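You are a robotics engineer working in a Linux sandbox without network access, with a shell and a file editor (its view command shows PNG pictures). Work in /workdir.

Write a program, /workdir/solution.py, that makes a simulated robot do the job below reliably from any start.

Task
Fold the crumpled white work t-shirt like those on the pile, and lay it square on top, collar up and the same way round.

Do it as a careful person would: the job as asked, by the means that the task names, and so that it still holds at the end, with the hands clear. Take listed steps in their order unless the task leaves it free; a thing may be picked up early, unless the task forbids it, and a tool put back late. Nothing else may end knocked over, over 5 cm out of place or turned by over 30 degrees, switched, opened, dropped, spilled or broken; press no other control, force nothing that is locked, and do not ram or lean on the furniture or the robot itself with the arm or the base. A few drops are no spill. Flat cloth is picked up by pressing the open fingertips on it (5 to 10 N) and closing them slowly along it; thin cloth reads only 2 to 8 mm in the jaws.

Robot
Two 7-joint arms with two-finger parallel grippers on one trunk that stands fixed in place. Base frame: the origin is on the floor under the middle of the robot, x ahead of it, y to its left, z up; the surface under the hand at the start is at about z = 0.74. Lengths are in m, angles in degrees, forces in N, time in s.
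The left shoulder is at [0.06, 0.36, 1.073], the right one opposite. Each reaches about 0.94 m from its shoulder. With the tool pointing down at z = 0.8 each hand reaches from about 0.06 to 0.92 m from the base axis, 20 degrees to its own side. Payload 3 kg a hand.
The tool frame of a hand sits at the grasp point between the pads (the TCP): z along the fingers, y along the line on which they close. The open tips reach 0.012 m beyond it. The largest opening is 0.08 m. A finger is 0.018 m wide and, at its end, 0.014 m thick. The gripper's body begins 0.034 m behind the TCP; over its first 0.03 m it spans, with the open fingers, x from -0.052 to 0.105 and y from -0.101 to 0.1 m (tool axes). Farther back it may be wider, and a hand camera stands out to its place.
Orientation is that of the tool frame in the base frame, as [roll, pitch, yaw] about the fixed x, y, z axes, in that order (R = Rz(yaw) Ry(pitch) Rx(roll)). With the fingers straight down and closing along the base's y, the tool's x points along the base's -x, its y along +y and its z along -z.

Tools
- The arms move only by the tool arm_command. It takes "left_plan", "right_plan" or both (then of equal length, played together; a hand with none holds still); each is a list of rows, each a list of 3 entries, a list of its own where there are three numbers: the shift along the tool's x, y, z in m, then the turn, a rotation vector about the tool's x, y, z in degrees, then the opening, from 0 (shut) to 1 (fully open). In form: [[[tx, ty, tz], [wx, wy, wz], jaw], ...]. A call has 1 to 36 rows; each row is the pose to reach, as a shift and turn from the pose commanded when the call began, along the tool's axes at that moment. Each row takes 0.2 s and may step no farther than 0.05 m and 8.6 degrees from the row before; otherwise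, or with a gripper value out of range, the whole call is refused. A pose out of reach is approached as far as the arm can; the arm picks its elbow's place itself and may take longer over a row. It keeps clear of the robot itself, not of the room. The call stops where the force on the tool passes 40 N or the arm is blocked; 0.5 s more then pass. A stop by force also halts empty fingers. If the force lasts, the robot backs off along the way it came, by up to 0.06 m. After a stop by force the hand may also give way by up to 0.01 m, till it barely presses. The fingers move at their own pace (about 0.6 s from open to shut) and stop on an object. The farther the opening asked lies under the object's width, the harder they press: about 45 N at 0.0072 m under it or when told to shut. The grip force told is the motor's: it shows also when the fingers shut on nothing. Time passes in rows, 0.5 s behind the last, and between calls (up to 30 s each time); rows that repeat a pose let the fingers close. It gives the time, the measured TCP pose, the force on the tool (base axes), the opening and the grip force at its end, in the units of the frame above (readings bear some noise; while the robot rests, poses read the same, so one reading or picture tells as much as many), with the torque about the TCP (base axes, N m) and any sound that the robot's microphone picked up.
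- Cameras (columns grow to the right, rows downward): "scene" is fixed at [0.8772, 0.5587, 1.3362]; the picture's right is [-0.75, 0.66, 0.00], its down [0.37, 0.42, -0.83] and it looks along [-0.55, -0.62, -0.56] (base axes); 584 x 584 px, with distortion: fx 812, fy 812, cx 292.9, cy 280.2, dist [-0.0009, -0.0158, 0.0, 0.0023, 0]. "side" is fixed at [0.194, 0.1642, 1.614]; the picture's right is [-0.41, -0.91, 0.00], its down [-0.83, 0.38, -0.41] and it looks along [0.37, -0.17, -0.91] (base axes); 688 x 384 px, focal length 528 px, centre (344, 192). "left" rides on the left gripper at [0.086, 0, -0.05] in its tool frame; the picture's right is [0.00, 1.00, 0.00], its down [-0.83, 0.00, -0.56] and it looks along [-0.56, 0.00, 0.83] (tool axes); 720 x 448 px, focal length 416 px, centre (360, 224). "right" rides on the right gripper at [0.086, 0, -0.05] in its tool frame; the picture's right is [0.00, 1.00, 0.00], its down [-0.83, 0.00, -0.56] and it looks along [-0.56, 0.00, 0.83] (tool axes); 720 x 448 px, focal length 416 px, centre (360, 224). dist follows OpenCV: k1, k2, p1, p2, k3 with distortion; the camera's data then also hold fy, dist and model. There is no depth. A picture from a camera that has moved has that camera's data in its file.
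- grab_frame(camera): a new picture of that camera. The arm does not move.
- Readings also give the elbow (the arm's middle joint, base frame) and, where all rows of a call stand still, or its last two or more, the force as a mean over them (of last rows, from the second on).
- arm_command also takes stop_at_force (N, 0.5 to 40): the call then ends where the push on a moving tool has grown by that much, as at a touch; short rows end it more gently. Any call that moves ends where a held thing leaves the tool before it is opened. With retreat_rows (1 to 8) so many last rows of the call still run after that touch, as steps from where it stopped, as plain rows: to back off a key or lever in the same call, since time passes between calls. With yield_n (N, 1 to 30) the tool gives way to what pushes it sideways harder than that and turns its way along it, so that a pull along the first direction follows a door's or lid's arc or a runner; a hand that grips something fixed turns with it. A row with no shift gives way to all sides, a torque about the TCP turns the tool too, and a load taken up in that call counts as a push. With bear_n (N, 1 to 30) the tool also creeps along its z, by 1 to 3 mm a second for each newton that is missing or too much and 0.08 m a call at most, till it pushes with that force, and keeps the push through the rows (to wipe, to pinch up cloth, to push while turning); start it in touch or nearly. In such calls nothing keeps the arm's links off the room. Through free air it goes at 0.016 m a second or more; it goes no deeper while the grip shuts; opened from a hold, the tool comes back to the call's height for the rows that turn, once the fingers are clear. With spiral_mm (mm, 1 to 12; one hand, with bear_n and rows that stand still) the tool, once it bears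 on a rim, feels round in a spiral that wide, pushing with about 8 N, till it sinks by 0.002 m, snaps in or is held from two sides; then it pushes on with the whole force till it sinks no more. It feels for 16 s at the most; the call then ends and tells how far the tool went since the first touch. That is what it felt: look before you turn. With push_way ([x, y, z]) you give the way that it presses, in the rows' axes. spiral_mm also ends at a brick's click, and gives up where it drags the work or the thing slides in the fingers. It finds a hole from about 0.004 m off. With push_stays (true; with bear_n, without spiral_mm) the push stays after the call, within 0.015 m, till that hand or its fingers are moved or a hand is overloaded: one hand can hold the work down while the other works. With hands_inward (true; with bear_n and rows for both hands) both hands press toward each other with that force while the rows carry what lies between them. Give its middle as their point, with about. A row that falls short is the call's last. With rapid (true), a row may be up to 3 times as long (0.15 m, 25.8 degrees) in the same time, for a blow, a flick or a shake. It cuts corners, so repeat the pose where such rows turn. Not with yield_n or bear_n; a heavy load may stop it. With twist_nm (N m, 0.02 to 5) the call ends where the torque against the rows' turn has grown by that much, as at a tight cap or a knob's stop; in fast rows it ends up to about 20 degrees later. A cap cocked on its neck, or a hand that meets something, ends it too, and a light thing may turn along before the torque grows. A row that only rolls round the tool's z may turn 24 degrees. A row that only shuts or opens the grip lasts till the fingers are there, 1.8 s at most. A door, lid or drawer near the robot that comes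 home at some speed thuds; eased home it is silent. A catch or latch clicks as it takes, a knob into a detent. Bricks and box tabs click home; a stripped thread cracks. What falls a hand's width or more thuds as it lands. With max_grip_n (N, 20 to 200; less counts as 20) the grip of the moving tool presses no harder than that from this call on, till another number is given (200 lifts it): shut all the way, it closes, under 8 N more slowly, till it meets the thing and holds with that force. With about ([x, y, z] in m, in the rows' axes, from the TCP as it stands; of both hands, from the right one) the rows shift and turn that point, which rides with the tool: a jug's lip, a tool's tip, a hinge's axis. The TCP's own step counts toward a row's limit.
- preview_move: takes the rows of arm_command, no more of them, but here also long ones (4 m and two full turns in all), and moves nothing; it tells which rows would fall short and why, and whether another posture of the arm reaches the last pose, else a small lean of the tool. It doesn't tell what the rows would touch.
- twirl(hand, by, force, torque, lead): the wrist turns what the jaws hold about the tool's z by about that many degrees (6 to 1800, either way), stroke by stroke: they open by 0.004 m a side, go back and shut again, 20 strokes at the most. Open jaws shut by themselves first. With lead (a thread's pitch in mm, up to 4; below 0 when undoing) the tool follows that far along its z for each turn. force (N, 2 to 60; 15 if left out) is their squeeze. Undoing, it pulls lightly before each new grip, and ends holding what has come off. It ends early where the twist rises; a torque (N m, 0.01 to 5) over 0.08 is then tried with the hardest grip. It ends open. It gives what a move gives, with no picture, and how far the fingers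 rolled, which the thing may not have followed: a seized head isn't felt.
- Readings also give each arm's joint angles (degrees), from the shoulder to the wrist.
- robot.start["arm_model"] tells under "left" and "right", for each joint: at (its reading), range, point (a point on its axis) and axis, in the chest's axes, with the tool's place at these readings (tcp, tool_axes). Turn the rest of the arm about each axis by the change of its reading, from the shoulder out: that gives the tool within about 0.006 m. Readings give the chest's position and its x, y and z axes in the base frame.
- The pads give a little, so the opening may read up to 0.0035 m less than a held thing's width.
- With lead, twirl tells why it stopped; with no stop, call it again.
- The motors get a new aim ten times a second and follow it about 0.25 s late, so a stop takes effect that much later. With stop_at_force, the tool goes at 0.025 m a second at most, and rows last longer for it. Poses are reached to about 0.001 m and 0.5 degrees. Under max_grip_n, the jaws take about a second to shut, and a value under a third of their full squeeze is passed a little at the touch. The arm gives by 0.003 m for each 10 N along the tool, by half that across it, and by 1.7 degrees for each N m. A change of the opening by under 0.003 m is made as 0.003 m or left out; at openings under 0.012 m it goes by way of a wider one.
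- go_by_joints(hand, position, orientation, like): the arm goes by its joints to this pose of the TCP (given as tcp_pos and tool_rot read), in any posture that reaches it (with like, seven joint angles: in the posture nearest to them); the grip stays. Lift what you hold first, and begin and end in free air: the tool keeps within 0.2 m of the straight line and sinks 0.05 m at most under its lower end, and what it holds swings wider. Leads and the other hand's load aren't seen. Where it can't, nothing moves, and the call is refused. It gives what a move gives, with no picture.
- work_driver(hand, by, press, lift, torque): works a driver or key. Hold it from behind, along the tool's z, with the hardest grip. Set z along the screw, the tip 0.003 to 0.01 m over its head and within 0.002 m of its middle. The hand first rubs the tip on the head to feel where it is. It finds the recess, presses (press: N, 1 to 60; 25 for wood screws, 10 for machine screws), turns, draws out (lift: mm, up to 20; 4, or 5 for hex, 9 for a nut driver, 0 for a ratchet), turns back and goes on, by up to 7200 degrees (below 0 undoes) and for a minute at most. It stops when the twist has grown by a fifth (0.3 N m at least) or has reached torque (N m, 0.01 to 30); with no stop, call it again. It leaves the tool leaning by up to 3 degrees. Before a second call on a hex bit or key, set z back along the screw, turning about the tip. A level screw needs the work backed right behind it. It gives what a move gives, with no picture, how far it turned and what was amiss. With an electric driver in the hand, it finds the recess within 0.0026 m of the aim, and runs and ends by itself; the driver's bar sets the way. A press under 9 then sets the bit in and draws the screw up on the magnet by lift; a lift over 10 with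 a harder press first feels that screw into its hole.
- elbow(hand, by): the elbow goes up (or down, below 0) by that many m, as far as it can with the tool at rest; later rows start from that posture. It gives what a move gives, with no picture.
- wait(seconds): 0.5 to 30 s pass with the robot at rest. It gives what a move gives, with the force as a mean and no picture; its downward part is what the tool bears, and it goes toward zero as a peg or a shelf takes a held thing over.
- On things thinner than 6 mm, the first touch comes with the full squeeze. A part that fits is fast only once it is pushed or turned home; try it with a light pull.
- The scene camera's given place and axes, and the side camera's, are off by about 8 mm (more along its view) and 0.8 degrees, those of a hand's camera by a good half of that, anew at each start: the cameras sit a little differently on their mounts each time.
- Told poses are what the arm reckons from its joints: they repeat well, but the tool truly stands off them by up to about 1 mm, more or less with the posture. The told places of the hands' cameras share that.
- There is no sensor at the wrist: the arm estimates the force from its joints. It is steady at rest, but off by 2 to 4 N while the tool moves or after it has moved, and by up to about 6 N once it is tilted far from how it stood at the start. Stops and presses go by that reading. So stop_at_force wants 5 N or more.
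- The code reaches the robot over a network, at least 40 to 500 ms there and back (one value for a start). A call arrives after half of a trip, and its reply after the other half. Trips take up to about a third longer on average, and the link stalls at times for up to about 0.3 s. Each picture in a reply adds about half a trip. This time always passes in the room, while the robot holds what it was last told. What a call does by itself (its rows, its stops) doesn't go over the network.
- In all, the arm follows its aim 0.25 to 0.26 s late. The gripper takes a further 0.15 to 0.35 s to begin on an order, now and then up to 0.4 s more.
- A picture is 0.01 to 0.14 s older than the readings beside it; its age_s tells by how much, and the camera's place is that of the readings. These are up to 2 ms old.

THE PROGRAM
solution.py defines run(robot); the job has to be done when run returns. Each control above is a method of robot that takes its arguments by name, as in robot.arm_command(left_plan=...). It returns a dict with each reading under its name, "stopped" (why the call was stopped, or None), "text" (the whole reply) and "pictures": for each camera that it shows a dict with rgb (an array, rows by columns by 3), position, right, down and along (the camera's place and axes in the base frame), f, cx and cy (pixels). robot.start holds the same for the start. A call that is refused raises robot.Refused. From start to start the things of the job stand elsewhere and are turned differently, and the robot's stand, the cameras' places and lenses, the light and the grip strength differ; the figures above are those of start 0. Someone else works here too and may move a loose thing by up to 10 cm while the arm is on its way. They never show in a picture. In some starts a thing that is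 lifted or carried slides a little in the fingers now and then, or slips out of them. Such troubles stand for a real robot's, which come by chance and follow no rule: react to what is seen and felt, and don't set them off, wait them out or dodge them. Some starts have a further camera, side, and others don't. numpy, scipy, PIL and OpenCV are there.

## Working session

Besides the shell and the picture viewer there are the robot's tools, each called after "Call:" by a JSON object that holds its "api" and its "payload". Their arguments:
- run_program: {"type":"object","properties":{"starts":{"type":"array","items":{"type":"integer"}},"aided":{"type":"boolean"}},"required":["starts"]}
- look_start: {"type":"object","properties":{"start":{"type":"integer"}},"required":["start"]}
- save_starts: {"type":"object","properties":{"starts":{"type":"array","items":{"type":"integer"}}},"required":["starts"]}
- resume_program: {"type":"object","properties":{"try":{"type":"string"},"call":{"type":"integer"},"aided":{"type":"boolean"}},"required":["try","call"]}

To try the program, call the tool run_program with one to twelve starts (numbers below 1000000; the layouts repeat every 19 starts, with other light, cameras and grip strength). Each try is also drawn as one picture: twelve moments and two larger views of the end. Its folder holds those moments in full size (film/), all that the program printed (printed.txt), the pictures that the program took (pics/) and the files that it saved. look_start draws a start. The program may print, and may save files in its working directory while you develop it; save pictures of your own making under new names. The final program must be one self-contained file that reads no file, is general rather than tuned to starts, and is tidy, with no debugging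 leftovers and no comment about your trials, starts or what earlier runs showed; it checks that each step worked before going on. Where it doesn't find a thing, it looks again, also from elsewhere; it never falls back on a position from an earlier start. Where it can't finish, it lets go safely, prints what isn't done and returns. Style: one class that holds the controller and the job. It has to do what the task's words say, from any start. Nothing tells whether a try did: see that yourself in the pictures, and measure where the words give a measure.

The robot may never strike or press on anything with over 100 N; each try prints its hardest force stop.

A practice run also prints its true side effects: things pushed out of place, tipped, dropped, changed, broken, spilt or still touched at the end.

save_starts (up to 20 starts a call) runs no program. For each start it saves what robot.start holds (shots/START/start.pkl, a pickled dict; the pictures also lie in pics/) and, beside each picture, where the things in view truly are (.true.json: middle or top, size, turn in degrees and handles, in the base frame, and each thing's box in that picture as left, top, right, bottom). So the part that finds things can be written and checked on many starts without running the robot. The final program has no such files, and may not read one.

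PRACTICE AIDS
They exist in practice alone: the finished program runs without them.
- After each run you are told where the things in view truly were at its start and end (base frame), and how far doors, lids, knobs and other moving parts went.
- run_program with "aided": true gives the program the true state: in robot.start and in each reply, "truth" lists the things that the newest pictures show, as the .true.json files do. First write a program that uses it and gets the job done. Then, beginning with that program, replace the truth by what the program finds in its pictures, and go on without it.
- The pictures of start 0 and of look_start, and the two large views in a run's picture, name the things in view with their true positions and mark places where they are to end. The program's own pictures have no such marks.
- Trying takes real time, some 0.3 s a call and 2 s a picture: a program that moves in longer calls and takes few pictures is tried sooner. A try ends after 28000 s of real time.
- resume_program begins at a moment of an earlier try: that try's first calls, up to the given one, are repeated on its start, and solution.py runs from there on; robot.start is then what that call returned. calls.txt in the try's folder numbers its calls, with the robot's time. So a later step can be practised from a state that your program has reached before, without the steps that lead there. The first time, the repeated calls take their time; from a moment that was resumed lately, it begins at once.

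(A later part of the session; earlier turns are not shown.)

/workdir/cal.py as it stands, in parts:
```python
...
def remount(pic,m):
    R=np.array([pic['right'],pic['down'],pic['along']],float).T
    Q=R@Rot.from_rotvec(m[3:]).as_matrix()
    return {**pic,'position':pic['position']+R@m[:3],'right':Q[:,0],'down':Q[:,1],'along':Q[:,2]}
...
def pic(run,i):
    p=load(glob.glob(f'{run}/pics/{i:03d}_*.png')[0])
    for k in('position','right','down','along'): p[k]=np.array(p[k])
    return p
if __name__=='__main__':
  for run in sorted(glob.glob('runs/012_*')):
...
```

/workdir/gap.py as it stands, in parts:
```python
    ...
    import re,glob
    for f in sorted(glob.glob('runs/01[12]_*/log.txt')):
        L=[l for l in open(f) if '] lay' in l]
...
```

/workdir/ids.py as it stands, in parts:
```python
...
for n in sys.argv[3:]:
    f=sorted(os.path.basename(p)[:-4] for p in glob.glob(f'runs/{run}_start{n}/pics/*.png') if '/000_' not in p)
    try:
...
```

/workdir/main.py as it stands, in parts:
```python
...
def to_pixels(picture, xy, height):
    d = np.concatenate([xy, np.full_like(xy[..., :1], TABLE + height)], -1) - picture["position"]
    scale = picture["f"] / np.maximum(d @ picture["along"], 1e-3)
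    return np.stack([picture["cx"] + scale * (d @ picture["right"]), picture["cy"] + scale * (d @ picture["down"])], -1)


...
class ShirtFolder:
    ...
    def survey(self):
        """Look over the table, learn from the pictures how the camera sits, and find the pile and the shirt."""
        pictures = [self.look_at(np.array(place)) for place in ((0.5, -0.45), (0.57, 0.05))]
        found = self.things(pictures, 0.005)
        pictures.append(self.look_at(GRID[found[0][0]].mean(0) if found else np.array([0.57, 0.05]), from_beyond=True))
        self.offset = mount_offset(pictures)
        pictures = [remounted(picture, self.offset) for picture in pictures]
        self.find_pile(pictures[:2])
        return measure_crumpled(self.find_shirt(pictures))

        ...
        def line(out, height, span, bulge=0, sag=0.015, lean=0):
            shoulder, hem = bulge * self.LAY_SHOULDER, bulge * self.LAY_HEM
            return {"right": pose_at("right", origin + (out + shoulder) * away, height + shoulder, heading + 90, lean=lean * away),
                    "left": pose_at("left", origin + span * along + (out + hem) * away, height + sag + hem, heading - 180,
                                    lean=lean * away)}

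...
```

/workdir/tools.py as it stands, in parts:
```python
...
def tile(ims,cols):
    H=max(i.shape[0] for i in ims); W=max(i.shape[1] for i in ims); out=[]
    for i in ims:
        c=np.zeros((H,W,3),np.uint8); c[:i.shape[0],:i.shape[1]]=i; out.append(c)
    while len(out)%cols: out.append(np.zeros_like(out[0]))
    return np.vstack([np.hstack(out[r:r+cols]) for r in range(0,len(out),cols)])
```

View /workdir/v/o.jpg

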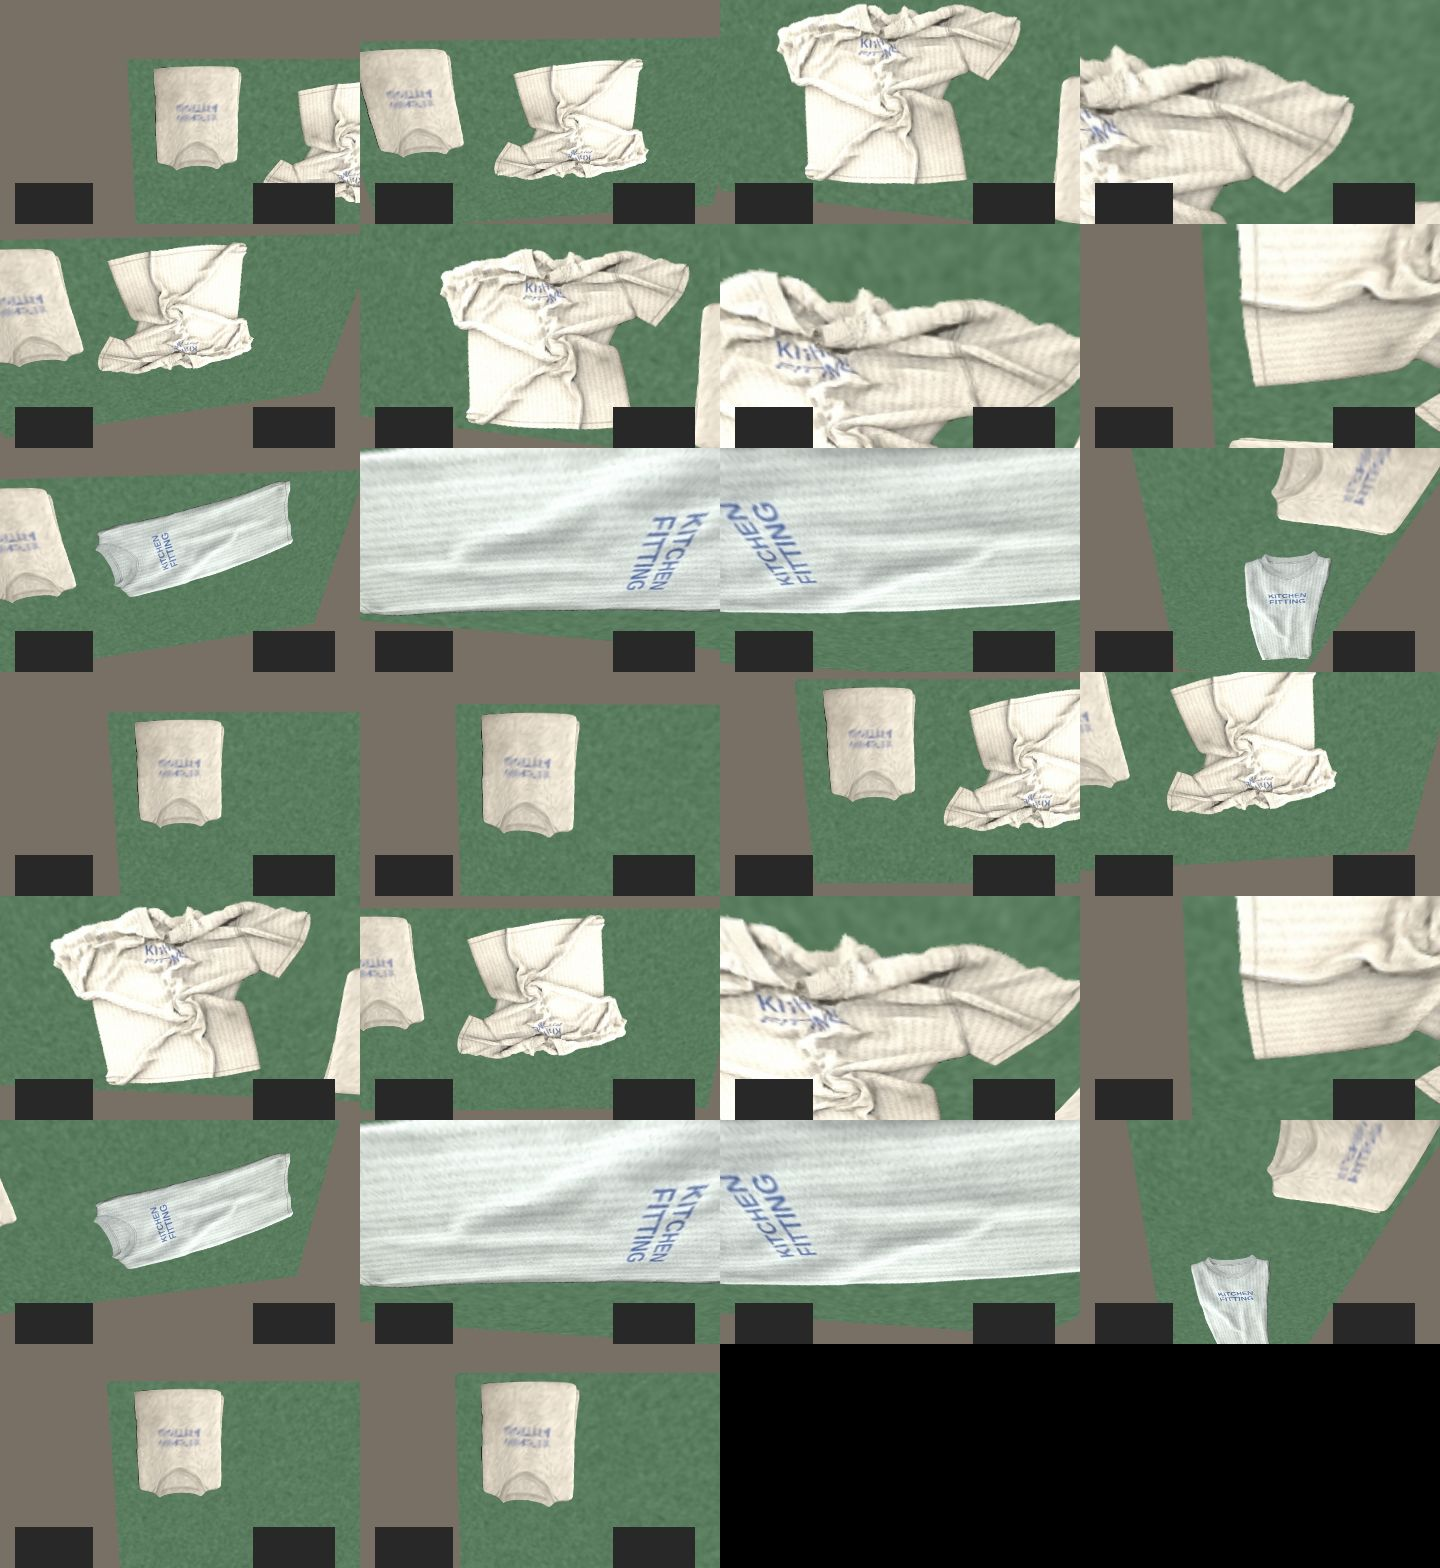

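```bash
cd /workdir && sed -i 's/for place in ((0.5, -0.45), (0.57, 0.05))\]/for place in ((0.48, -0.45), (0.53, 0.05))]/' main.py && cat > variants.py <<'EOF'
W = dict(WIPE=0.06, HEM_GRIP=0.115, LAY_SHOULDER=-0.005, LAY_HEM=-0.035)
I = dict(INSET=0.03); S = dict(SPLAY={"left": 26, "right": 8})
VARIANTS = {1: {**W}, 3: {**I, **S}, 4: {**W, **I, **S}, 12: {**I}, 14: {**W, **I}, 7: {**S}, 8: {**W, **S}, 9: {},
            0: {**W, **I}, 6: {**I, **S}, 10: {}, 2: {**W}}
EOF
cat main.py devpart.py variants.py > solution.py; (python3 mock2.py 1 3 4 12 14 7 > dev/a.txt 2>&1 & python3 mock2.py 8 9 0 6 10 2 > dev/b.txt 2>&1; wait); cat dev/a.txt dev/b.txt | grep -v "PILE\|STRIP\|VARIANT" | cut -c1-200
```

```text
START 1
   release {'left': [0.417, -0.406], 'right': [0.419, -0.584]}
   time 71 pics 14 gap 0.334
START 3
   release {'left': [0.319, -0.486], 'right': [0.322, -0.695]}
   time 57 pics 11 gap 0.272
START 4
   release {'left': [0.319, -0.438], 'right': [0.322, -0.646]}
   time 68 pics 13 gap 0.270
START 12
   release {'left': [0.27, -0.439], 'right': [0.273, -0.646]}
   time 57 pics 11 gap 0.254
START 14
   release {'left': [0.368, -0.391], 'right': [0.37, -0.599]}
   time 68 pics 13 gap 0.304
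START 7
   release {'left': [0.416, -0.357], 'right': [0.418, -0.536]}
   time 56 pics 11 gap 0.363
START 8
   release {'left': [0.415, -0.356], 'right': [0.418, -0.536]}
   time 67 pics 13 gap 0.363
START 9
   release {'left': [0.41, -0.311], 'right': [0.419, -0.488]}
   time 69 pics 14 gap 0.370
START 0
   release {'left': [0.315, -0.297], 'right': [0.323, -0.505]}
   time 67 pics 13 gap 0.311
START 6
   release {'left': [0.27, -0.295], 'right': [0.273, -0.504]}
   time 56 pics 11 gap 0.302
START 10
   release {'left': [0.27, -0.405], 'right': [0.272, -0.584]}
   time 57 pics 11 gap 0.260
START 2
   release {'left': [0.368, -0.358], 'right': [0.369, -0.536]}
   time 67 pics 13 gap 0.319
```

Call:
{"api": "run_program", "payload": {"starts": [39,41,42,50,52,45,46,47,38,44,48,40], "aided": false}}

```text
start 39: the program ran to its end; ended at 105 s after 44 calls; force stops 0; side effects: none; picture: runs/013_start39/film.png
truly, at the start (base frame, m): white work t-shirt middle [0.666, 0.025, 0.752], its own corners (two of the hem, then the upper outer ends) [[0.43, 0.259, 0.742], [0.413, -0.166, 0.742], [0.774, -0.291, 0.757], [0.813, 0.275, 0.741]], the middle of its top edge [0.819, 0.006, 0.745], 55% lying open; folded white t-shirt middle [0.569, -0.494, 0.769], turned -89.0 degrees; folded white t-shirt middle [0.586, -0.489, 0.749], turned -91.0 degrees
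truly, at the end (base frame, m): white work t-shirt middle [0.546, -0.491, 0.794], its own corners (two of the hem, then the upper outer ends) [[0.655, -0.432, 0.781], [0.614, -0.568, 0.787], [0.665, -0.505, 0.78], [0.64, -0.427, 0.787]], the middle of its top edge [0.767, -0.445, 0.776], 32% lying open

start 41: the program ran to its end; ended at 90 s after 34 calls; force stops 0; side effects: none; picture: runs/013_start41/film.png
truly, at the start (base frame, m): white work t-shirt middle [0.567, -0.074, 0.752], its own corners (two of the hem, then the upper outer ends) [[0.334, 0.163, 0.742], [0.31, -0.261, 0.742], [0.669, -0.391, 0.757], [0.717, 0.173, 0.741]], the middle of its top edge [0.719, -0.096, 0.745], 55% lying open; folded white t-shirt middle [0.469, -0.594, 0.769], turned -89.0 degrees; folded white t-shirt middle [0.486, -0.589, 0.749], turned -91.0 degrees
truly, at the end (base frame, m): white work t-shirt middle [0.442, -0.597, 0.793], its own corners (two of the hem, then the upper outer ends) [[0.565, -0.482, 0.786], [0.533, -0.668, 0.783], [0.56, -0.592, 0.78], [0.506, -0.551, 0.785]], the middle of its top edge [0.623, -0.582, 0.781], 31% lying open

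start 42: the program ran to its end; ended at 114 s after 42 calls; force stops 0; side effects: none; picture: runs/013_start42/film.png
truly, at the start (base frame, m): white work t-shirt middle [0.546, -0.019, 0.752], its own corners (two of the hem, then the upper outer ends) [[0.286, 0.188, 0.742], [0.315, -0.236, 0.742], [0.688, -0.32, 0.757], [0.664, 0.246, 0.741]], the middle of its top edge [0.699, -0.021, 0.745], 55% lying open; folded white t-shirt middle [0.469, -0.544, 0.769], turned -89.0 degrees; folded white t-shirt middle [0.486, -0.539, 0.749], turned -91.0 degrees
truly, at the end (base frame, m): white work t-shirt middle [0.449, -0.536, 0.793], its own corners (two of the hem, then the upper outer ends) [[0.524, -0.467, 0.781], [0.538, -0.62, 0.781], [0.558, -0.56, 0.78], [0.548, -0.524, 0.785]], the middle of its top edge [0.66, -0.504, 0.774], 32% lying open

start 50: the program ran to its end; ended at 96 s after 34 calls; force stops 0; side effects: none; picture: runs/013_start50/film.png
truly, at the start (base frame, m): white work t-shirt middle [0.514, 0.0, 0.752], its own corners (two of the hem, then the upper outer ends) [[0.236, 0.183, 0.742], [0.303, -0.236, 0.742], [0.681, -0.288, 0.757], [0.609, 0.274, 0.741]], the middle of its top edge [0.667, 0.011, 0.745], 55% lying open; folded white t-shirt middle [0.419, -0.544, 0.769], turned -89.0 degrees; folded white t-shirt middle [0.436, -0.539, 0.749], turned -91.0 degrees
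truly, at the end (base frame, m): white work t-shirt middle [0.385, -0.554, 0.792], its own corners (two of the hem, then the upper outer ends) [[0.496, -0.443, 0.793], [0.513, -0.651, 0.782], [0.509, -0.566, 0.78], [0.441, -0.503, 0.787]], the middle of its top edge [0.541, -0.511, 0.781], 31% lying open

start 52: the program ran to its end; ended at 94 s after 51 calls; force stops 0; side effects: none; picture: runs/013_start52/film.png
truly, at the start (base frame, m): white work t-shirt middle [0.606, 0.049, 0.752], its own corners (two of the hem, then the upper outer ends) [[0.354, 0.265, 0.742], [0.367, -0.159, 0.742], [0.736, -0.258, 0.757], [0.735, 0.309, 0.741]], the middle of its top edge [0.76, 0.04, 0.746], 54% lying open; folded white t-shirt middle [0.519, -0.494, 0.769], turned -89.0 degrees; folded white t-shirt middle [0.536, -0.489, 0.749], turned -91.0 degrees
truly, at the end (base frame, m): white work t-shirt middle [0.598, 0.131, 0.747], its own corners (two of the hem, then the upper outer ends) [[0.558, 0.489, 0.742], [0.449, 0.462, 0.741], [0.692, -0.045, 0.753], [0.554, -0.029, 0.741]], the middle of its top edge [0.671, -0.165, 0.742], 52% lying open
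~~~~~~^^
  File "solution.py", line 557, in do_job
    self.lay_on_pile(*self.grip_across(strip))
                      ~~~~~~~~~~~~~~~~^^^^^^^
  File "solution.py", line 537, in grip_across
    raise Unfinished("the strip could not be gripped")
<run_path>.Unfinished: the strip could not be gripped

start 45: the program ran to its end; ended at 84 s after 34 calls; force stops 0; side effects: none; picture: runs/013_start45/film.png
truly, at the start (base frame, m): white work t-shirt middle [0.649, 0.069, 0.752], its own corners (two of the hem, then the upper outer ends) [[0.398, 0.289, 0.742], [0.407, -0.136, 0.742], [0.776, -0.239, 0.757], [0.78, 0.328, 0.741]], the middle of its top edge [0.802, 0.059, 0.746], 55% lying open; folded white t-shirt middle [0.569, -0.444, 0.769], turned -89.0 degrees; folded white t-shirt middle [0.586, -0.439, 0.749], turned -91.0 degrees
truly, at the end (base frame, m): white work t-shirt middle [0.536, -0.446, 0.794], its own corners (two of the hem, then the upper outer ends) [[0.696, -0.323, 0.785], [0.659, -0.486, 0.785], [0.618, -0.416, 0.785], [0.584, -0.437, 0.784]], the middle of its top edge [0.704, -0.424, 0.789], 28% lying open

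start 46: the program ran to its end; ended at 101 s after 42 calls; force stops 0; side effects: none; picture: runs/013_start46/film.png
truly, at the start (base frame, m): white work t-shirt middle [0.659, 0.081, 0.752], its own corners (two of the hem, then the upper outer ends) [[0.405, 0.296, 0.742], [0.422, -0.128, 0.742], [0.792, -0.224, 0.757], [0.785, 0.343, 0.741]], the middle of its top edge [0.812, 0.074, 0.745], 55% lying open; folded white t-shirt middle [0.569, -0.444, 0.769], turned -89.0 degrees; folded white t-shirt middle [0.586, -0.439, 0.749], turned -91.0 degrees
truly, at the end (base frame, m): white work t-shirt middle [0.542, -0.446, 0.794], its own corners (two of the hem, then the upper outer ends) [[0.658, -0.408, 0.781], [0.595, -0.539, 0.782], [0.657, -0.498, 0.78], [0.635, -0.388, 0.79]], the middle of its top edge [0.754, -0.394, 0.781], 31% lying open

start 47: the program ran to its end; ended at 75 s after 38 calls; force stops 0; side effects: none; picture: runs/013_start47/film.png
truly, at the start (base frame, m): white work t-shirt middle [0.695, 0.155, 0.752], its own corners (two of the hem, then the upper outer ends) [[0.432, 0.358, 0.742], [0.467, -0.065, 0.742], [0.841, -0.144, 0.757], [0.81, 0.421, 0.741]], the middle of its top edge [0.849, 0.154, 0.745], 55% lying open; folded white t-shirt middle [0.569, -0.394, 0.769], turned -89.0 degrees; folded white t-shirt middle [0.586, -0.389, 0.749], turned -91.0 degrees
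truly, at the end (base frame, m): white work t-shirt middle [0.685, 0.035, 0.75], its own corners (two of the hem, then the upper outer ends) [[0.452, 0.375, 0.742], [0.453, -0.064, 0.742], [0.67, -0.247, 0.753], [0.935, 0.183, 0.747]], the middle of its top edge [0.835, -0.155, 0.742], 59% lying open
ip_side(shirt)
    ~~~~~~~~~~~~~~^^^^^^^
  File "solution.py", line 456, in grip_side
    shirt = self.bring_into_reach(shirt)
  File "solution.py", line 440, in bring_into_reach
    raise Unfinished("the shirt's shoulder is out of reach")
<run_path>.Unfinished: the shirt's shoulder is out of reach

start 38: the program ran to its end; ended at 94 s after 42 calls; force stops 0; side effects: none; picture: runs/013_start38/film.png
truly, at the start (base frame, m): white work t-shirt middle [0.578, 0.126, 0.752], its own corners (two of the hem, then the upper outer ends) [[0.347, 0.364, 0.742], [0.322, -0.059, 0.742], [0.681, -0.191, 0.757], [0.73, 0.374, 0.741]], the middle of its top edge [0.73, 0.104, 0.745], 55% lying open; folded white t-shirt middle [0.469, -0.394, 0.769], turned -89.0 degrees; folded white t-shirt middle [0.486, -0.389, 0.749], turned -91.0 degrees
truly, at the end (base frame, m): white work t-shirt middle [0.445, -0.397, 0.792], its own corners (two of the hem, then the upper outer ends) [[0.551, -0.306, 0.783], [0.501, -0.537, 0.756], [0.541, -0.431, 0.78], [0.55, -0.351, 0.78]], the middle of its top edge [0.657, -0.367, 0.78], 34% lying open

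start 44: the program ran to its end; ended at 78 s after 34 calls; force stops 0; side effects: none; picture: runs/013_start44/film.png
truly, at the start (base frame, m): white work t-shirt middle [0.545, 0.146, 0.752], its own corners (two of the hem, then the upper outer ends) [[0.339, 0.406, 0.742], [0.271, -0.013, 0.742], [0.615, -0.18, 0.757], [0.721, 0.377, 0.741]], the middle of its top edge [0.694, 0.109, 0.745], 55% lying open; folded white t-shirt middle [0.419, -0.394, 0.769], turned -89.0 degrees; folded white t-shirt middle [0.436, -0.389, 0.749], turned -91.0 degrees
truly, at the end (base frame, m): white work t-shirt middle [0.387, -0.403, 0.791], its own corners (two of the hem, then the upper outer ends) [[0.515, -0.309, 0.785], [0.516, -0.47, 0.789], [0.515, -0.402, 0.78], [0.453, -0.324, 0.796]], the middle of its top edge [0.572, -0.401, 0.781], 32% lying open

start 48: the program ran to its end; ended at 83 s after 34 calls; force stops 0; side effects: none; picture: runs/013_start48/film.png
truly, at the start (base frame, m): white work t-shirt middle [0.537, 0.046, 0.752], its own corners (two of the hem, then the upper outer ends) [[0.305, 0.284, 0.742], [0.28, -0.139, 0.742], [0.639, -0.271, 0.757], [0.688, 0.294, 0.741]], the middle of its top edge [0.689, 0.025, 0.745], 55% lying open; folded white t-shirt middle [0.419, -0.494, 0.769], turned -89.0 degrees; folded white t-shirt middle [0.436, -0.489, 0.749], turned -91.0 degrees
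truly, at the end (base frame, m): white work t-shirt middle [0.398, -0.499, 0.793], its own corners (two of the hem, then the upper outer ends) [[0.527, -0.412, 0.789], [0.474, -0.559, 0.79], [0.517, -0.515, 0.788], [0.462, -0.471, 0.784]], the middle of its top edge [0.585, -0.444, 0.782], 32% lying open

start 40: the program ran to its end; ended at 75 s after 54 calls; force stops 2, the hardest at 73 N; side effects: none; picture: runs/013_start40/film.png
truly, at the start (base frame, m): white work t-shirt middle [0.604, 0.107, 0.752], its own corners (two of the hem, then the upper outer ends) [[0.34, 0.31, 0.742], [0.377, -0.113, 0.742], [0.751, -0.192, 0.757], [0.718, 0.374, 0.741]], the middle of its top edge [0.757, 0.107, 0.745], 55% lying open; folded white t-shirt middle [0.519, -0.444, 0.769], turned -89.0 degrees; folded white t-shirt middle [0.536, -0.439, 0.749], turned -91.0 degrees
truly, at the end (base frame, m): white work t-shirt middle [0.601, 0.101, 0.751], its own corners (two of the hem, then the upper outer ends) [[0.305, 0.3, 0.741], [0.391, -0.17, 0.742], [0.751, -0.192, 0.757], [0.718, 0.374, 0.741]], the middle of its top edge [0.757, 0.107, 0.745], 60% lying open
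in do_job
    super().do_job()
    ~~~~~~~~~~~~~~^^
  File "solution.py", line 555, in do_job
    self.grip_side(shirt)
    ~~~~~~~~~~~~~~^^^^^^^
  File "solution.py", line 463, in grip_side
    raise Unfinished("the shirt could not be gripped")
<run_path>.Unfinished: the shirt could not be gripped
```

```bash
cd /workdir; grep -v "pic" runs/013_start40/log.txt | sed 's/q=\[[^]]*\]//g' | cut -c1-330 | sed -n 8,24p; echo; grep -v "pic" runs/013_start52/log.txt | sed 's/q=\[[^]]*\]//g' | cut -c1-250 | sed -n 24,34p; cat > fin.py <<'EOF'
import sys,glob,re,numpy as np,cv2,tools
from cal import pic,remount,to_pixels
PILES=np.array(eval([l for l in open('exp012.py') if l.startswith('PILES')][0].split('=')[1]))
def info(run):
    L=open(run+'/log.txt').read(); m=np.array(eval(re.search(r'OFFSET (.*)',L)[1])); V=re.search(r'VARIANT \d+ (.*)',L)[1]
    tags=re.findall(r"pic \d+ \('([^']*)', '(\w+)'",L)
    ids=sorted(int(p.split('/')[-1][:3]) for p in glob.glob(run+'/pics/*.png') if '/000_' not in p)
    return m,V,[(t,c,i) for (t,c),i in zip(tags,ids)],L
def get(run,tag,k=-1,cam='right'):
    m,V,S,L=info(run); s=[i for t,c,i in S if tag in t and c==cam]
    return remount(pic(run,s[k]),m*(cam=='right')) if s and -len(s)<=k<len(s) else None
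def warp(p,P,z):
    U,V=to_pixels(p,np.dstack([P,np.full(P.shape[:2],z)])); im=cv2.remap(np.ascontiguousarray(p['rgb'][...,::-1]),U.astype(np.float32),V.astype(np.float32),cv2.INTER_CUBIC)
    return np.clip(im*(215/np.percentile(im,90)),0,255).astype(np.uint8)
def short(V): return re.sub(r"['{} ]|LAY_|left|right","",V).replace(':','=')
def label(im,run,V):
    t=run.split('start')[1]+' '+short(V)
    for k in range(0,len(t),44): cv2.putText(im,t[k:k+44],(3,12+k//44*12),0,0.38,(0,0,255),1)
if __name__=='__main__':
  mode,rn=sys.argv[1:3]; ims=[]
  runs=[f'runs/{rn}_start{s}' for s in sys.argv[3:]] or sorted(glob.glob(f'runs/{rn}_*'),key=lambda r:int(r.split('start')[1]))
  for run in runs:
    m,V,S,L=info(run); n=int(run.split('start')[1])%19
    if mode=='f':
        p=get(run,'look_at<do_job') or get(run,'look_at<check'); res=0.00115
        if p is None: continue
        a,b=np.meshgrid(np.arange(0.235,-0.225,-res),np.arange(0.19,-0.19,-res),indexing='ij'); im=warp(p,PILES[n]+np.dstack([a,b]),0.79)
        cv2.rectangle(im,(int((0.19-0.14)/res),int((0.235-0.18)/res)),(int((0.19+0.14)/res),int((0.235+0.183)/res)),(0,255,255),1); label(im,run,V); ims.append(im)
    if mode=='s':
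      for k,s in enumerate(re.findall(r'STRIP (\[.*?\]) (\S+)',L)[:int(__import__('os').environ.get('N',1))]):
        p=get(run,'look_at<measure_strip',k); c=np.array(eval(s[0])); h=np.radians(float(s[1])); res=0.0016; u=np.array([np.cos(h),np.sin(h)]); v=np.array([u[1],-u[0]])
        a,b=np.meshgrid(np.arange(-0.42,0.36,res),np.arange(0.19,-0.19,-res),indexing='ij'); im=warp(p,c+a[...,None]*u+b[...,None]*v,0.748)
        for d in(-0.13,0.13): cv2.line(im,(int((0.19+d)/res),0),(int((0.19+d)/res),999),(0,255,255),1)
        label(im,run,V); ims.append(im)
  cv2.imwrite('v/o.jpg',tools.tile(ims,4 if mode=='f' else 6),[1,88])
EOF
python3 fin.py f 013
```

```text
[10.4] smooth_hem<do_job   | l [0.4989, 0.6212, 1.1902] F=[1.3, -0.6, -1.6] w=0.0799 g=0.1  | r [0.4012, -0.0705, 0.8597] F=[1.3, 0.4, 2.0] w=0.0 g=22.2 
[12.4] smooth_hem<do_job   | l [0.4989, 0.6213, 1.1902] F=[0.5, 0.0, -1.0] w=0.0799 g=0.0  | r [0.4008, -0.0719, 0.7584] F=[0.3, 0.7, 2.4] w=0.0 g=22.6 
[14.9] smooth_hem<do_job   | l [0.4989, 0.6213, 1.1902] F=[0.0, 0.3, -0.8] w=0.0799 g=0.0  | r [0.4066, -0.1308, 0.7564] F=[0.7, 1.4, 7.1] w=0.0 g=23.3 
[16.1] smooth_hem<do_job   | l [0.4992, 0.6211, 1.1901] F=[0.4, -0.6, -1.5] w=0.0799 g=0.1  | r [0.406, -0.1324, 0.8547] F=[1.0, 0.1, 0.8] w=0.0 g=22.6 
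[18.5] look_at<look_at_crumpled   | l [0.5001, 0.6204, 1.1898] F=[0.1, -0.9, -0.9] w=0.0799 g=0.1  | r [0.4123, -0.0057, 1.3406] F=[0.7, 0.0, 0.7] w=0.0797 g=0.0 
[20.9] look_at<look_at_crumpled   | l [0.4997, 0.6203, 1.19] F=[0.8, -0.7, -0.7] w=0.0799 g=0.1  | r [0.6144, 0.0517, 1.1605] F=[-0.8, 1.6, 2.4] w=0.0797 g=0.1 
[26.1] pinch<grip_side FAIL stopped in row 8 (right hand): the force on the tool passed its limit at 73 N (the readings are from after the stop) (hand on the other arm); the commanded pose is now the measured one | l [0.3753, -0.0257, 0.9688] F=[1.8, 0.4, -0.6] w=0.0518 g=0.1  | r [0.3867, -0.1803, 0.9594] F=[0.4, 0.2, 2.7] w=0.
[27.5] pinch<grip_side FAIL stopped in row 3 (right hand): the force on the tool passed its limit at 62 N (the readings are from after the stop) (hand on the other arm); the commanded pose is now the measured one | l [0.3677, -0.0553, 0.9458] F=[1.4, -1.3, -1.8] w=0.0439 g=0.1  | r [0.3753, -0.2054, 0.9359] F=[-0.4, 0.2, 0.4] w=
[28.8] let_go<grip_side   | l [0.368, -0.0546, 1.0368] F=[0.4, 3.3, -0.8] w=0.0439 g=0.0  | r [0.3752, -0.2052, 1.0264] F=[0.4, -1.4, 1.1] w=0.0437 g=0.0 
[31.3] look_at<look_at_crumpled   | l [0.4976, 0.6196, 1.1944] F=[1.5, 0.0, -0.3] w=0.0799 g=0.1  | r [0.406, 0.0046, 1.3388] F=[-0.5, 1.0, 1.6] w=0.0797 g=0.0 
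[33.8] look_at<look_at_crumpled   | l [0.5003, 0.6191, 1.1902] F=[-0.4, 0.4, 0.0] w=0.0799 g=0.1  | r [0.609, 0.0567, 1.1594] F=[-1.2, 0.3, 2.4] w=0.0797 g=0.0 
[36.4] look_at<find_shirt   | l [0.5004, 0.62, 1.1897] F=[-0.3, -0.4, -0.5] w=0.0799 g=0.2  | r [0.4071, 0.0001, 1.3404] F=[0.0, 1.2, 0.3] w=0.0797 g=0.0 
[40.2] pinch<grip_side FAIL  | l [0.3339, -0.0961, 0.9009] F=[1.6, 0.1, -1.9] w=0.0439 g=0.1  | r [0.7556, -0.1215, 0.89] F=[-0.5, 0.4, 2.4] w=0.0437 g=0.0 
[41.6] pinch<grip_side FAIL  | l [0.3325, -0.1054, 0.8841] F=[0.2, -0.2, -2.3] w=0.0439 g=0.0  | r [0.755, -0.1211, 0.8665] F=[0.0, 0.2, 2.4] w=0.0437 g=0.0 
[42.8] let_go<grip_side FAIL  | l [0.3322, -0.1056, 0.8912] F=[-0.1, -0.1, -2.3] w=0.0439 g=0.0  | r [0.7554, -0.1206, 0.8969] F=[0.0, 1.0, 1.2] w=0.0437 g=0.1 
[45.9] look_at<look_at_crumpled   | l [0.4987, 0.6192, 1.1907] F=[1.7, 0.8, -1.9] w=0.0799 g=0.1  | r [0.4093, 0.0001, 1.3395] F=[0.4, -1.5, 0.1] w=0.0797 g=0.1 
[49.1] look_at<look_at_crumpled   | l [0.4988, 0.6213, 1.1902] F=[2.1, 0.1, -1.1] w=0.0799 g=0.2  | r [0.609, 0.0567, 1.1595] F=[-1.6, 0.0, 2.1] w=0.0797 g=0.1 

STRIP [0.604, 0.1753] 97.7 0.279 0.699
[62.2] pinch<grip_across   | l [0.7128, 0.1907, 0.8954] F=[2.0, 0.2, -0.8] w=0.08 g=0.1  | r [0.4931, 0.1617, 0.8945] F=[0.7, 1.1, -0.3] w=0.0799 g=0.0 
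[65.3] let_go<grip_across   | l [0.7129, 0.1895, 0.9844] F=[-1.3, 1.8, -1.0] w=0.08 g=0.0  | r [0.494, 0.161, 0.9831] F=[-0.7, 1.1, 0.7] w=0.0799 g=0.1 
[68.0] look_at<measure_strip   | l [0.5016, 0.6186, 1.1891] F=[-0.5, 1.6, -0.8] w=0.08 g=0.1  | r [0.4007, 0.0068, 1.3404] F=[0.8, -0.8, -0.3] w=0.0799 g=0.0 
STRIP [0.6032, 0.1768] 97.8 0.28 0.698
[71.4] pinch<grip_across   | l [0.7107, 0.1932, 0.8954] F=[-1.1, 0.9, -1.3] w=0.08 g=0.0  | r [0.4934, 0.1617, 0.8947] F=[-0.5, 0.3, -0.4] w=0.0799 g=0.1 
[74.5] let_go<grip_across   | l [0.711, 0.1932, 0.9838] F=[-1.6, 1.9, -1.8] w=0.08 g=0.0  | r [0.493, 0.1622, 0.9839] F=[0.0, 0.9, 1.3] w=0.0799 g=0.1 
[76.6] look_at<measure_strip   | l [0.4997, 0.6207, 1.1905] F=[-0.9, 0.7, 0.4] w=0.08 g=0.0  | r [0.3981, 0.0088, 1.3397] F=[0.2, -0.3, 0.3] w=0.0799 g=0.0 
STRIP [0.6037, 0.1752] 97.7 0.279 0.698
[79.8] pinch<grip_across   | l [0.7119, 0.1903, 0.8951] F=[-2.0, -0.1, -2.7] w=0.08 g=0.1  | r [0.4944, 0.1616, 0.895] F=[0.2, 0.1, -1.0] w=0.0799 g=0.0 
[82.9] let_go<grip_across   | l [0.712, 0.189, 0.9846] F=[-0.5, 2.6, 1.1] w=0.08 g=0.2  | r [0.4955, 0.1603, 0.9841] F=[-0.9, 0.6, -0.1] w=0.0799 g=0.1 
```

View /workdir/v/o.jpg

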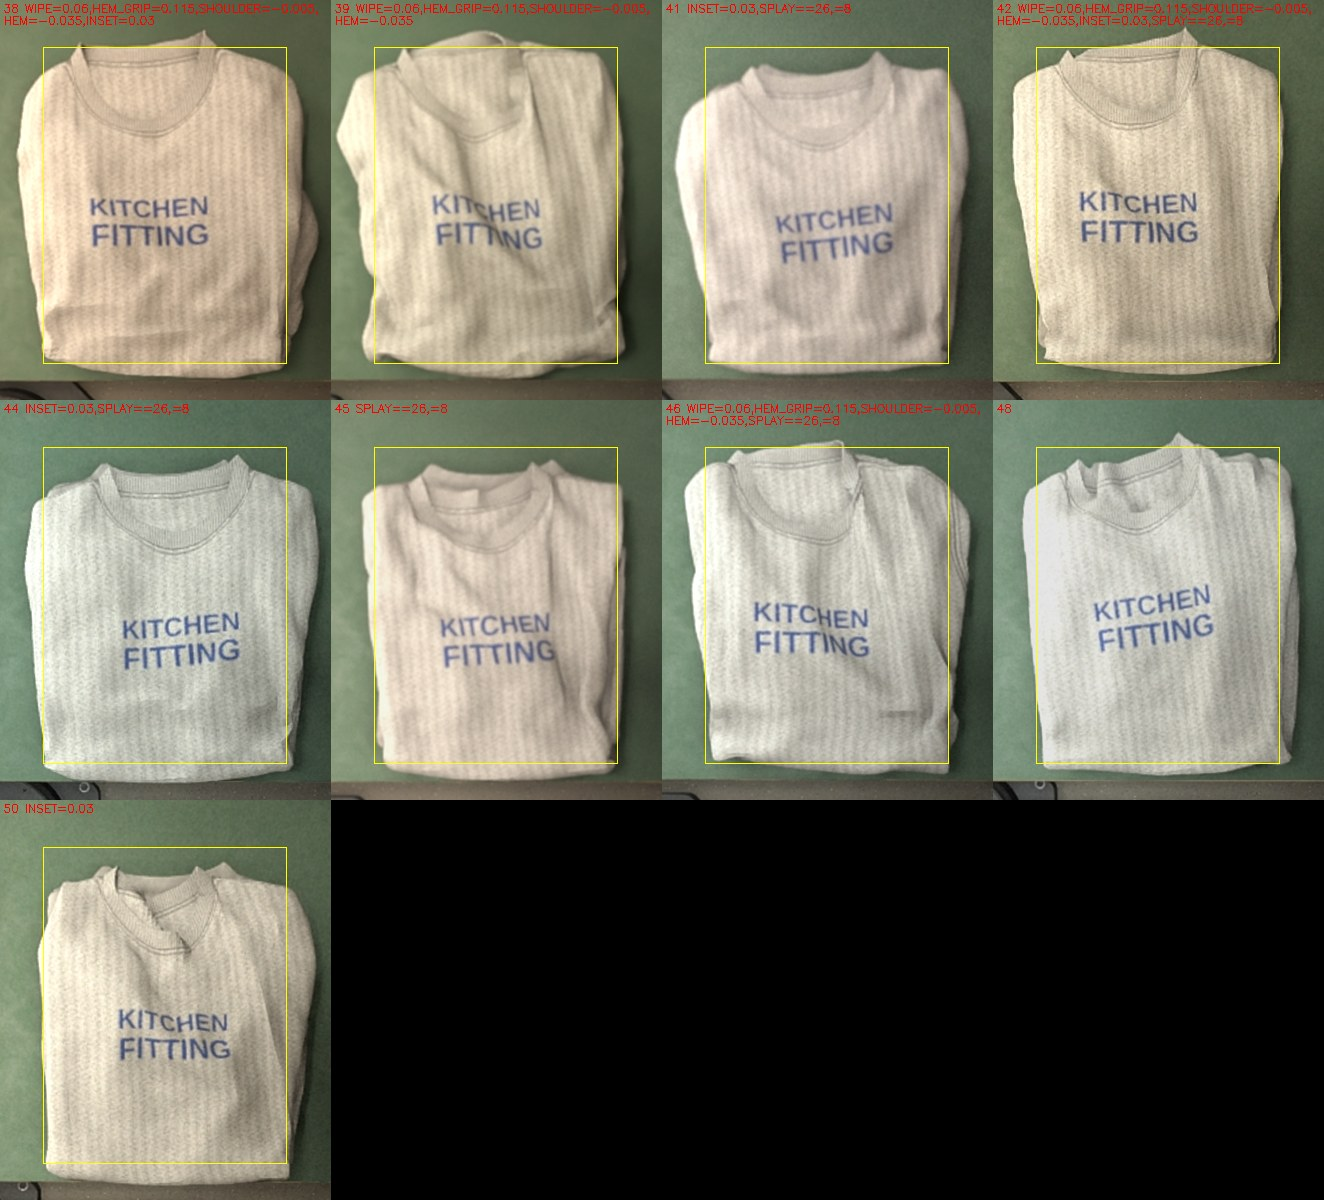

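```bash
cd /workdir && python3 fin.py s 013 && cp v/o.jpg v/s.jpg && python3 - <<'EOF'
from fin import *
ims=[]
for s,sel in((40,[3,4]),(52,[8,9]),(47,[2,3,5,8])):
    run=f'runs/013_start{s}'; m,V,S,L=info(run); print(s,[(t.split('<')[0][:5]+t.split('<')[1][:12],c[0],i) for t,c,i in S][:14])
    for k in sel:
        im=cv2.resize(pic(run,S[k][2])['rgb'][...,::-1],None,fx=0.6,fy=0.6,interpolation=cv2.INTER_AREA); cv2.putText(im,f'{s}:{S[k][2]}',(5,20),0,0.6,(0,0,255),2); ims.append(im)
cv2.imwrite('v/o.jpg',tools.tile(ims,3),[1,88])
EOF
grep -v "pic" runs/013_start47/log.txt | sed 's/q=\[[^]]*\]//g; s/| l [^|]*//' | cut -c1-150 | sed -n 6,24p
```

```text
40 [('look_survey', 'r', 2), ('look_survey', 'r', 4), ('look_survey', 'r', 7), ('look_look_at_crum', 'r', 14), ('look_look_at_crum', 'r', 17), ('has_mpinch', 'r', 20), ('has_mpinch', 'l', 21), ('look_look_at_crum', 'r', 26), ('look_look_at_crum', 'r', 28), ('look_find_shirt', 'r', 31), ('has_mpinch', 'r', 33), ('has_mpinch', 'l', 34), ('look_look_at_crum', 'r', 39), ('look_look_at_crum', 'r', 42)]
52 [('look_survey', 'r', 2), ('look_survey', 'r', 4), ('look_survey', 'r', 7), ('look_look_at_crum', 'r', 15), ('look_look_at_crum', 'r', 18), ('has_mpinch', 'r', 20), ('has_mpinch', 'l', 21), ('look_measure_stri', 'r', 36), ('has_mpinch', 'l', 38), ('has_mpinch', 'r', 39), ('look_measure_stri', 'r', 43), ('has_mpinch', 'l', 46), ('has_mpinch', 'r', 47), ('look_measure_stri', 'r', 51)]
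47 [('look_survey', 'r', 2), ('look_survey', 'r', 4), ('look_survey', 'r', 7), ('look_find_shirt', 'r', 9), ('has_mpinch', 'r', 12), ('look_look_at_crum', 'r', 20), ('look_look_at_crum', 'r', 22), ('has_mpinch', 'r', 25), ('look_look_at_crum', 'r', 33), ('look_look_at_crum', 'r', 35), ('has_mpinch', 'r', 38), ('look_look_at_crum', 'r', 46), ('look_look_at_crum', 'r', 48)]
OFFSET [-0.0031, 0.00401, 0.00781, -0.00593, -0.00112, -0.00608]
PILE namespace(centre=array([ 0.56747927, -0.39418203]), heading=np.float64(0.8329246425858727), length=np.float64(0.3630893322497649), width=np.float
SHIRT [0.67  0.155] 6
[15.5] pinch<bring_into_reach   | r [0.8383, -0.0579, 0.8898] F=[-0.1, -1.2, 1.8] w=0.0441 g=0.1 
[18.1] pinch<bring_into_reach   | r [0.8384, -0.0617, 0.7607] F=[0.4, 0.4, 0.1] w=0.0441 g=0.0 
[26.6] pinch<bring_into_reach   | r [0.8413, -0.0604, 0.7572] F=[0.6, -0.4, 6.6] w=0.0033 g=7.9 
[28.9] bring_into_reach<grip_side   | r [0.7705, -0.161, 0.7648] F=[-0.4, -0.4, 0.7] w=0.0033 g=7.5 
[30.8] let_go<bring_into_reach   | r [0.7702, -0.1616, 0.8545] F=[-0.3, -0.1, -0.4] w=0.0324 g=0.2 
[33.3] look_at<look_at_crumpled   | r [0.4285, -0.0218, 1.3409] F=[0.8, 1.0, 1.0] w=0.0801 g=0.0 
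[36.5] look_at<look_at_crumpled   | r [0.623, 0.0402, 1.1597] F=[-0.4, -0.7, -0.1] w=0.0801 g=0.1 
[38.6] pinch<bring_into_reach   | r [0.8026, -0.1318, 0.8918] F=[-0.1, 0.7, 1.7] w=0.0438 g=0.0 
[40.8] pinch<bring_into_reach   | r [0.8017, -0.1297, 0.7579] F=[0.7, 0.1, 0.2] w=0.0438 g=0.1 
[44.9] pinch<bring_into_reach   | r [0.8031, -0.1296, 0.7541] F=[-0.5, 2.0, 7.8] w=0.0033 g=25.9 
[47.4] bring_into_reach<grip_side   | r [0.7646, -0.1854, 0.7641] F=[-0.2, 0.3, 1.0] w=0.0033 g=25.5 
[49.3] let_go<bring_into_reach   | r [0.7643, -0.1858, 0.8541] F=[0.8, 0.2, -0.7] w=0.0324 g=0.1 
[51.8] look_at<look_at_crumpled   | r [0.4395, -0.0339, 1.3405] F=[-0.1, 0.2, 0.3] w=0.0798 g=0.1 
[54.8] look_at<look_at_crumpled   | r [0.6342, 0.0224, 1.1606] F=[-1.7, -0.4, 1.3] w=0.0798 g=0.1 
[57.7] pinch<bring_into_reach   | r [0.8443, -0.0998, 0.8905] F=[-0.5, 0.9, -0.1] w=0.0444 g=0.0 
[60.5] pinch<bring_into_reach   | r [0.8451, -0.0999, 0.7593] F=[-0.3, 0.0, -0.2] w=0.0444 g=0.0 
```

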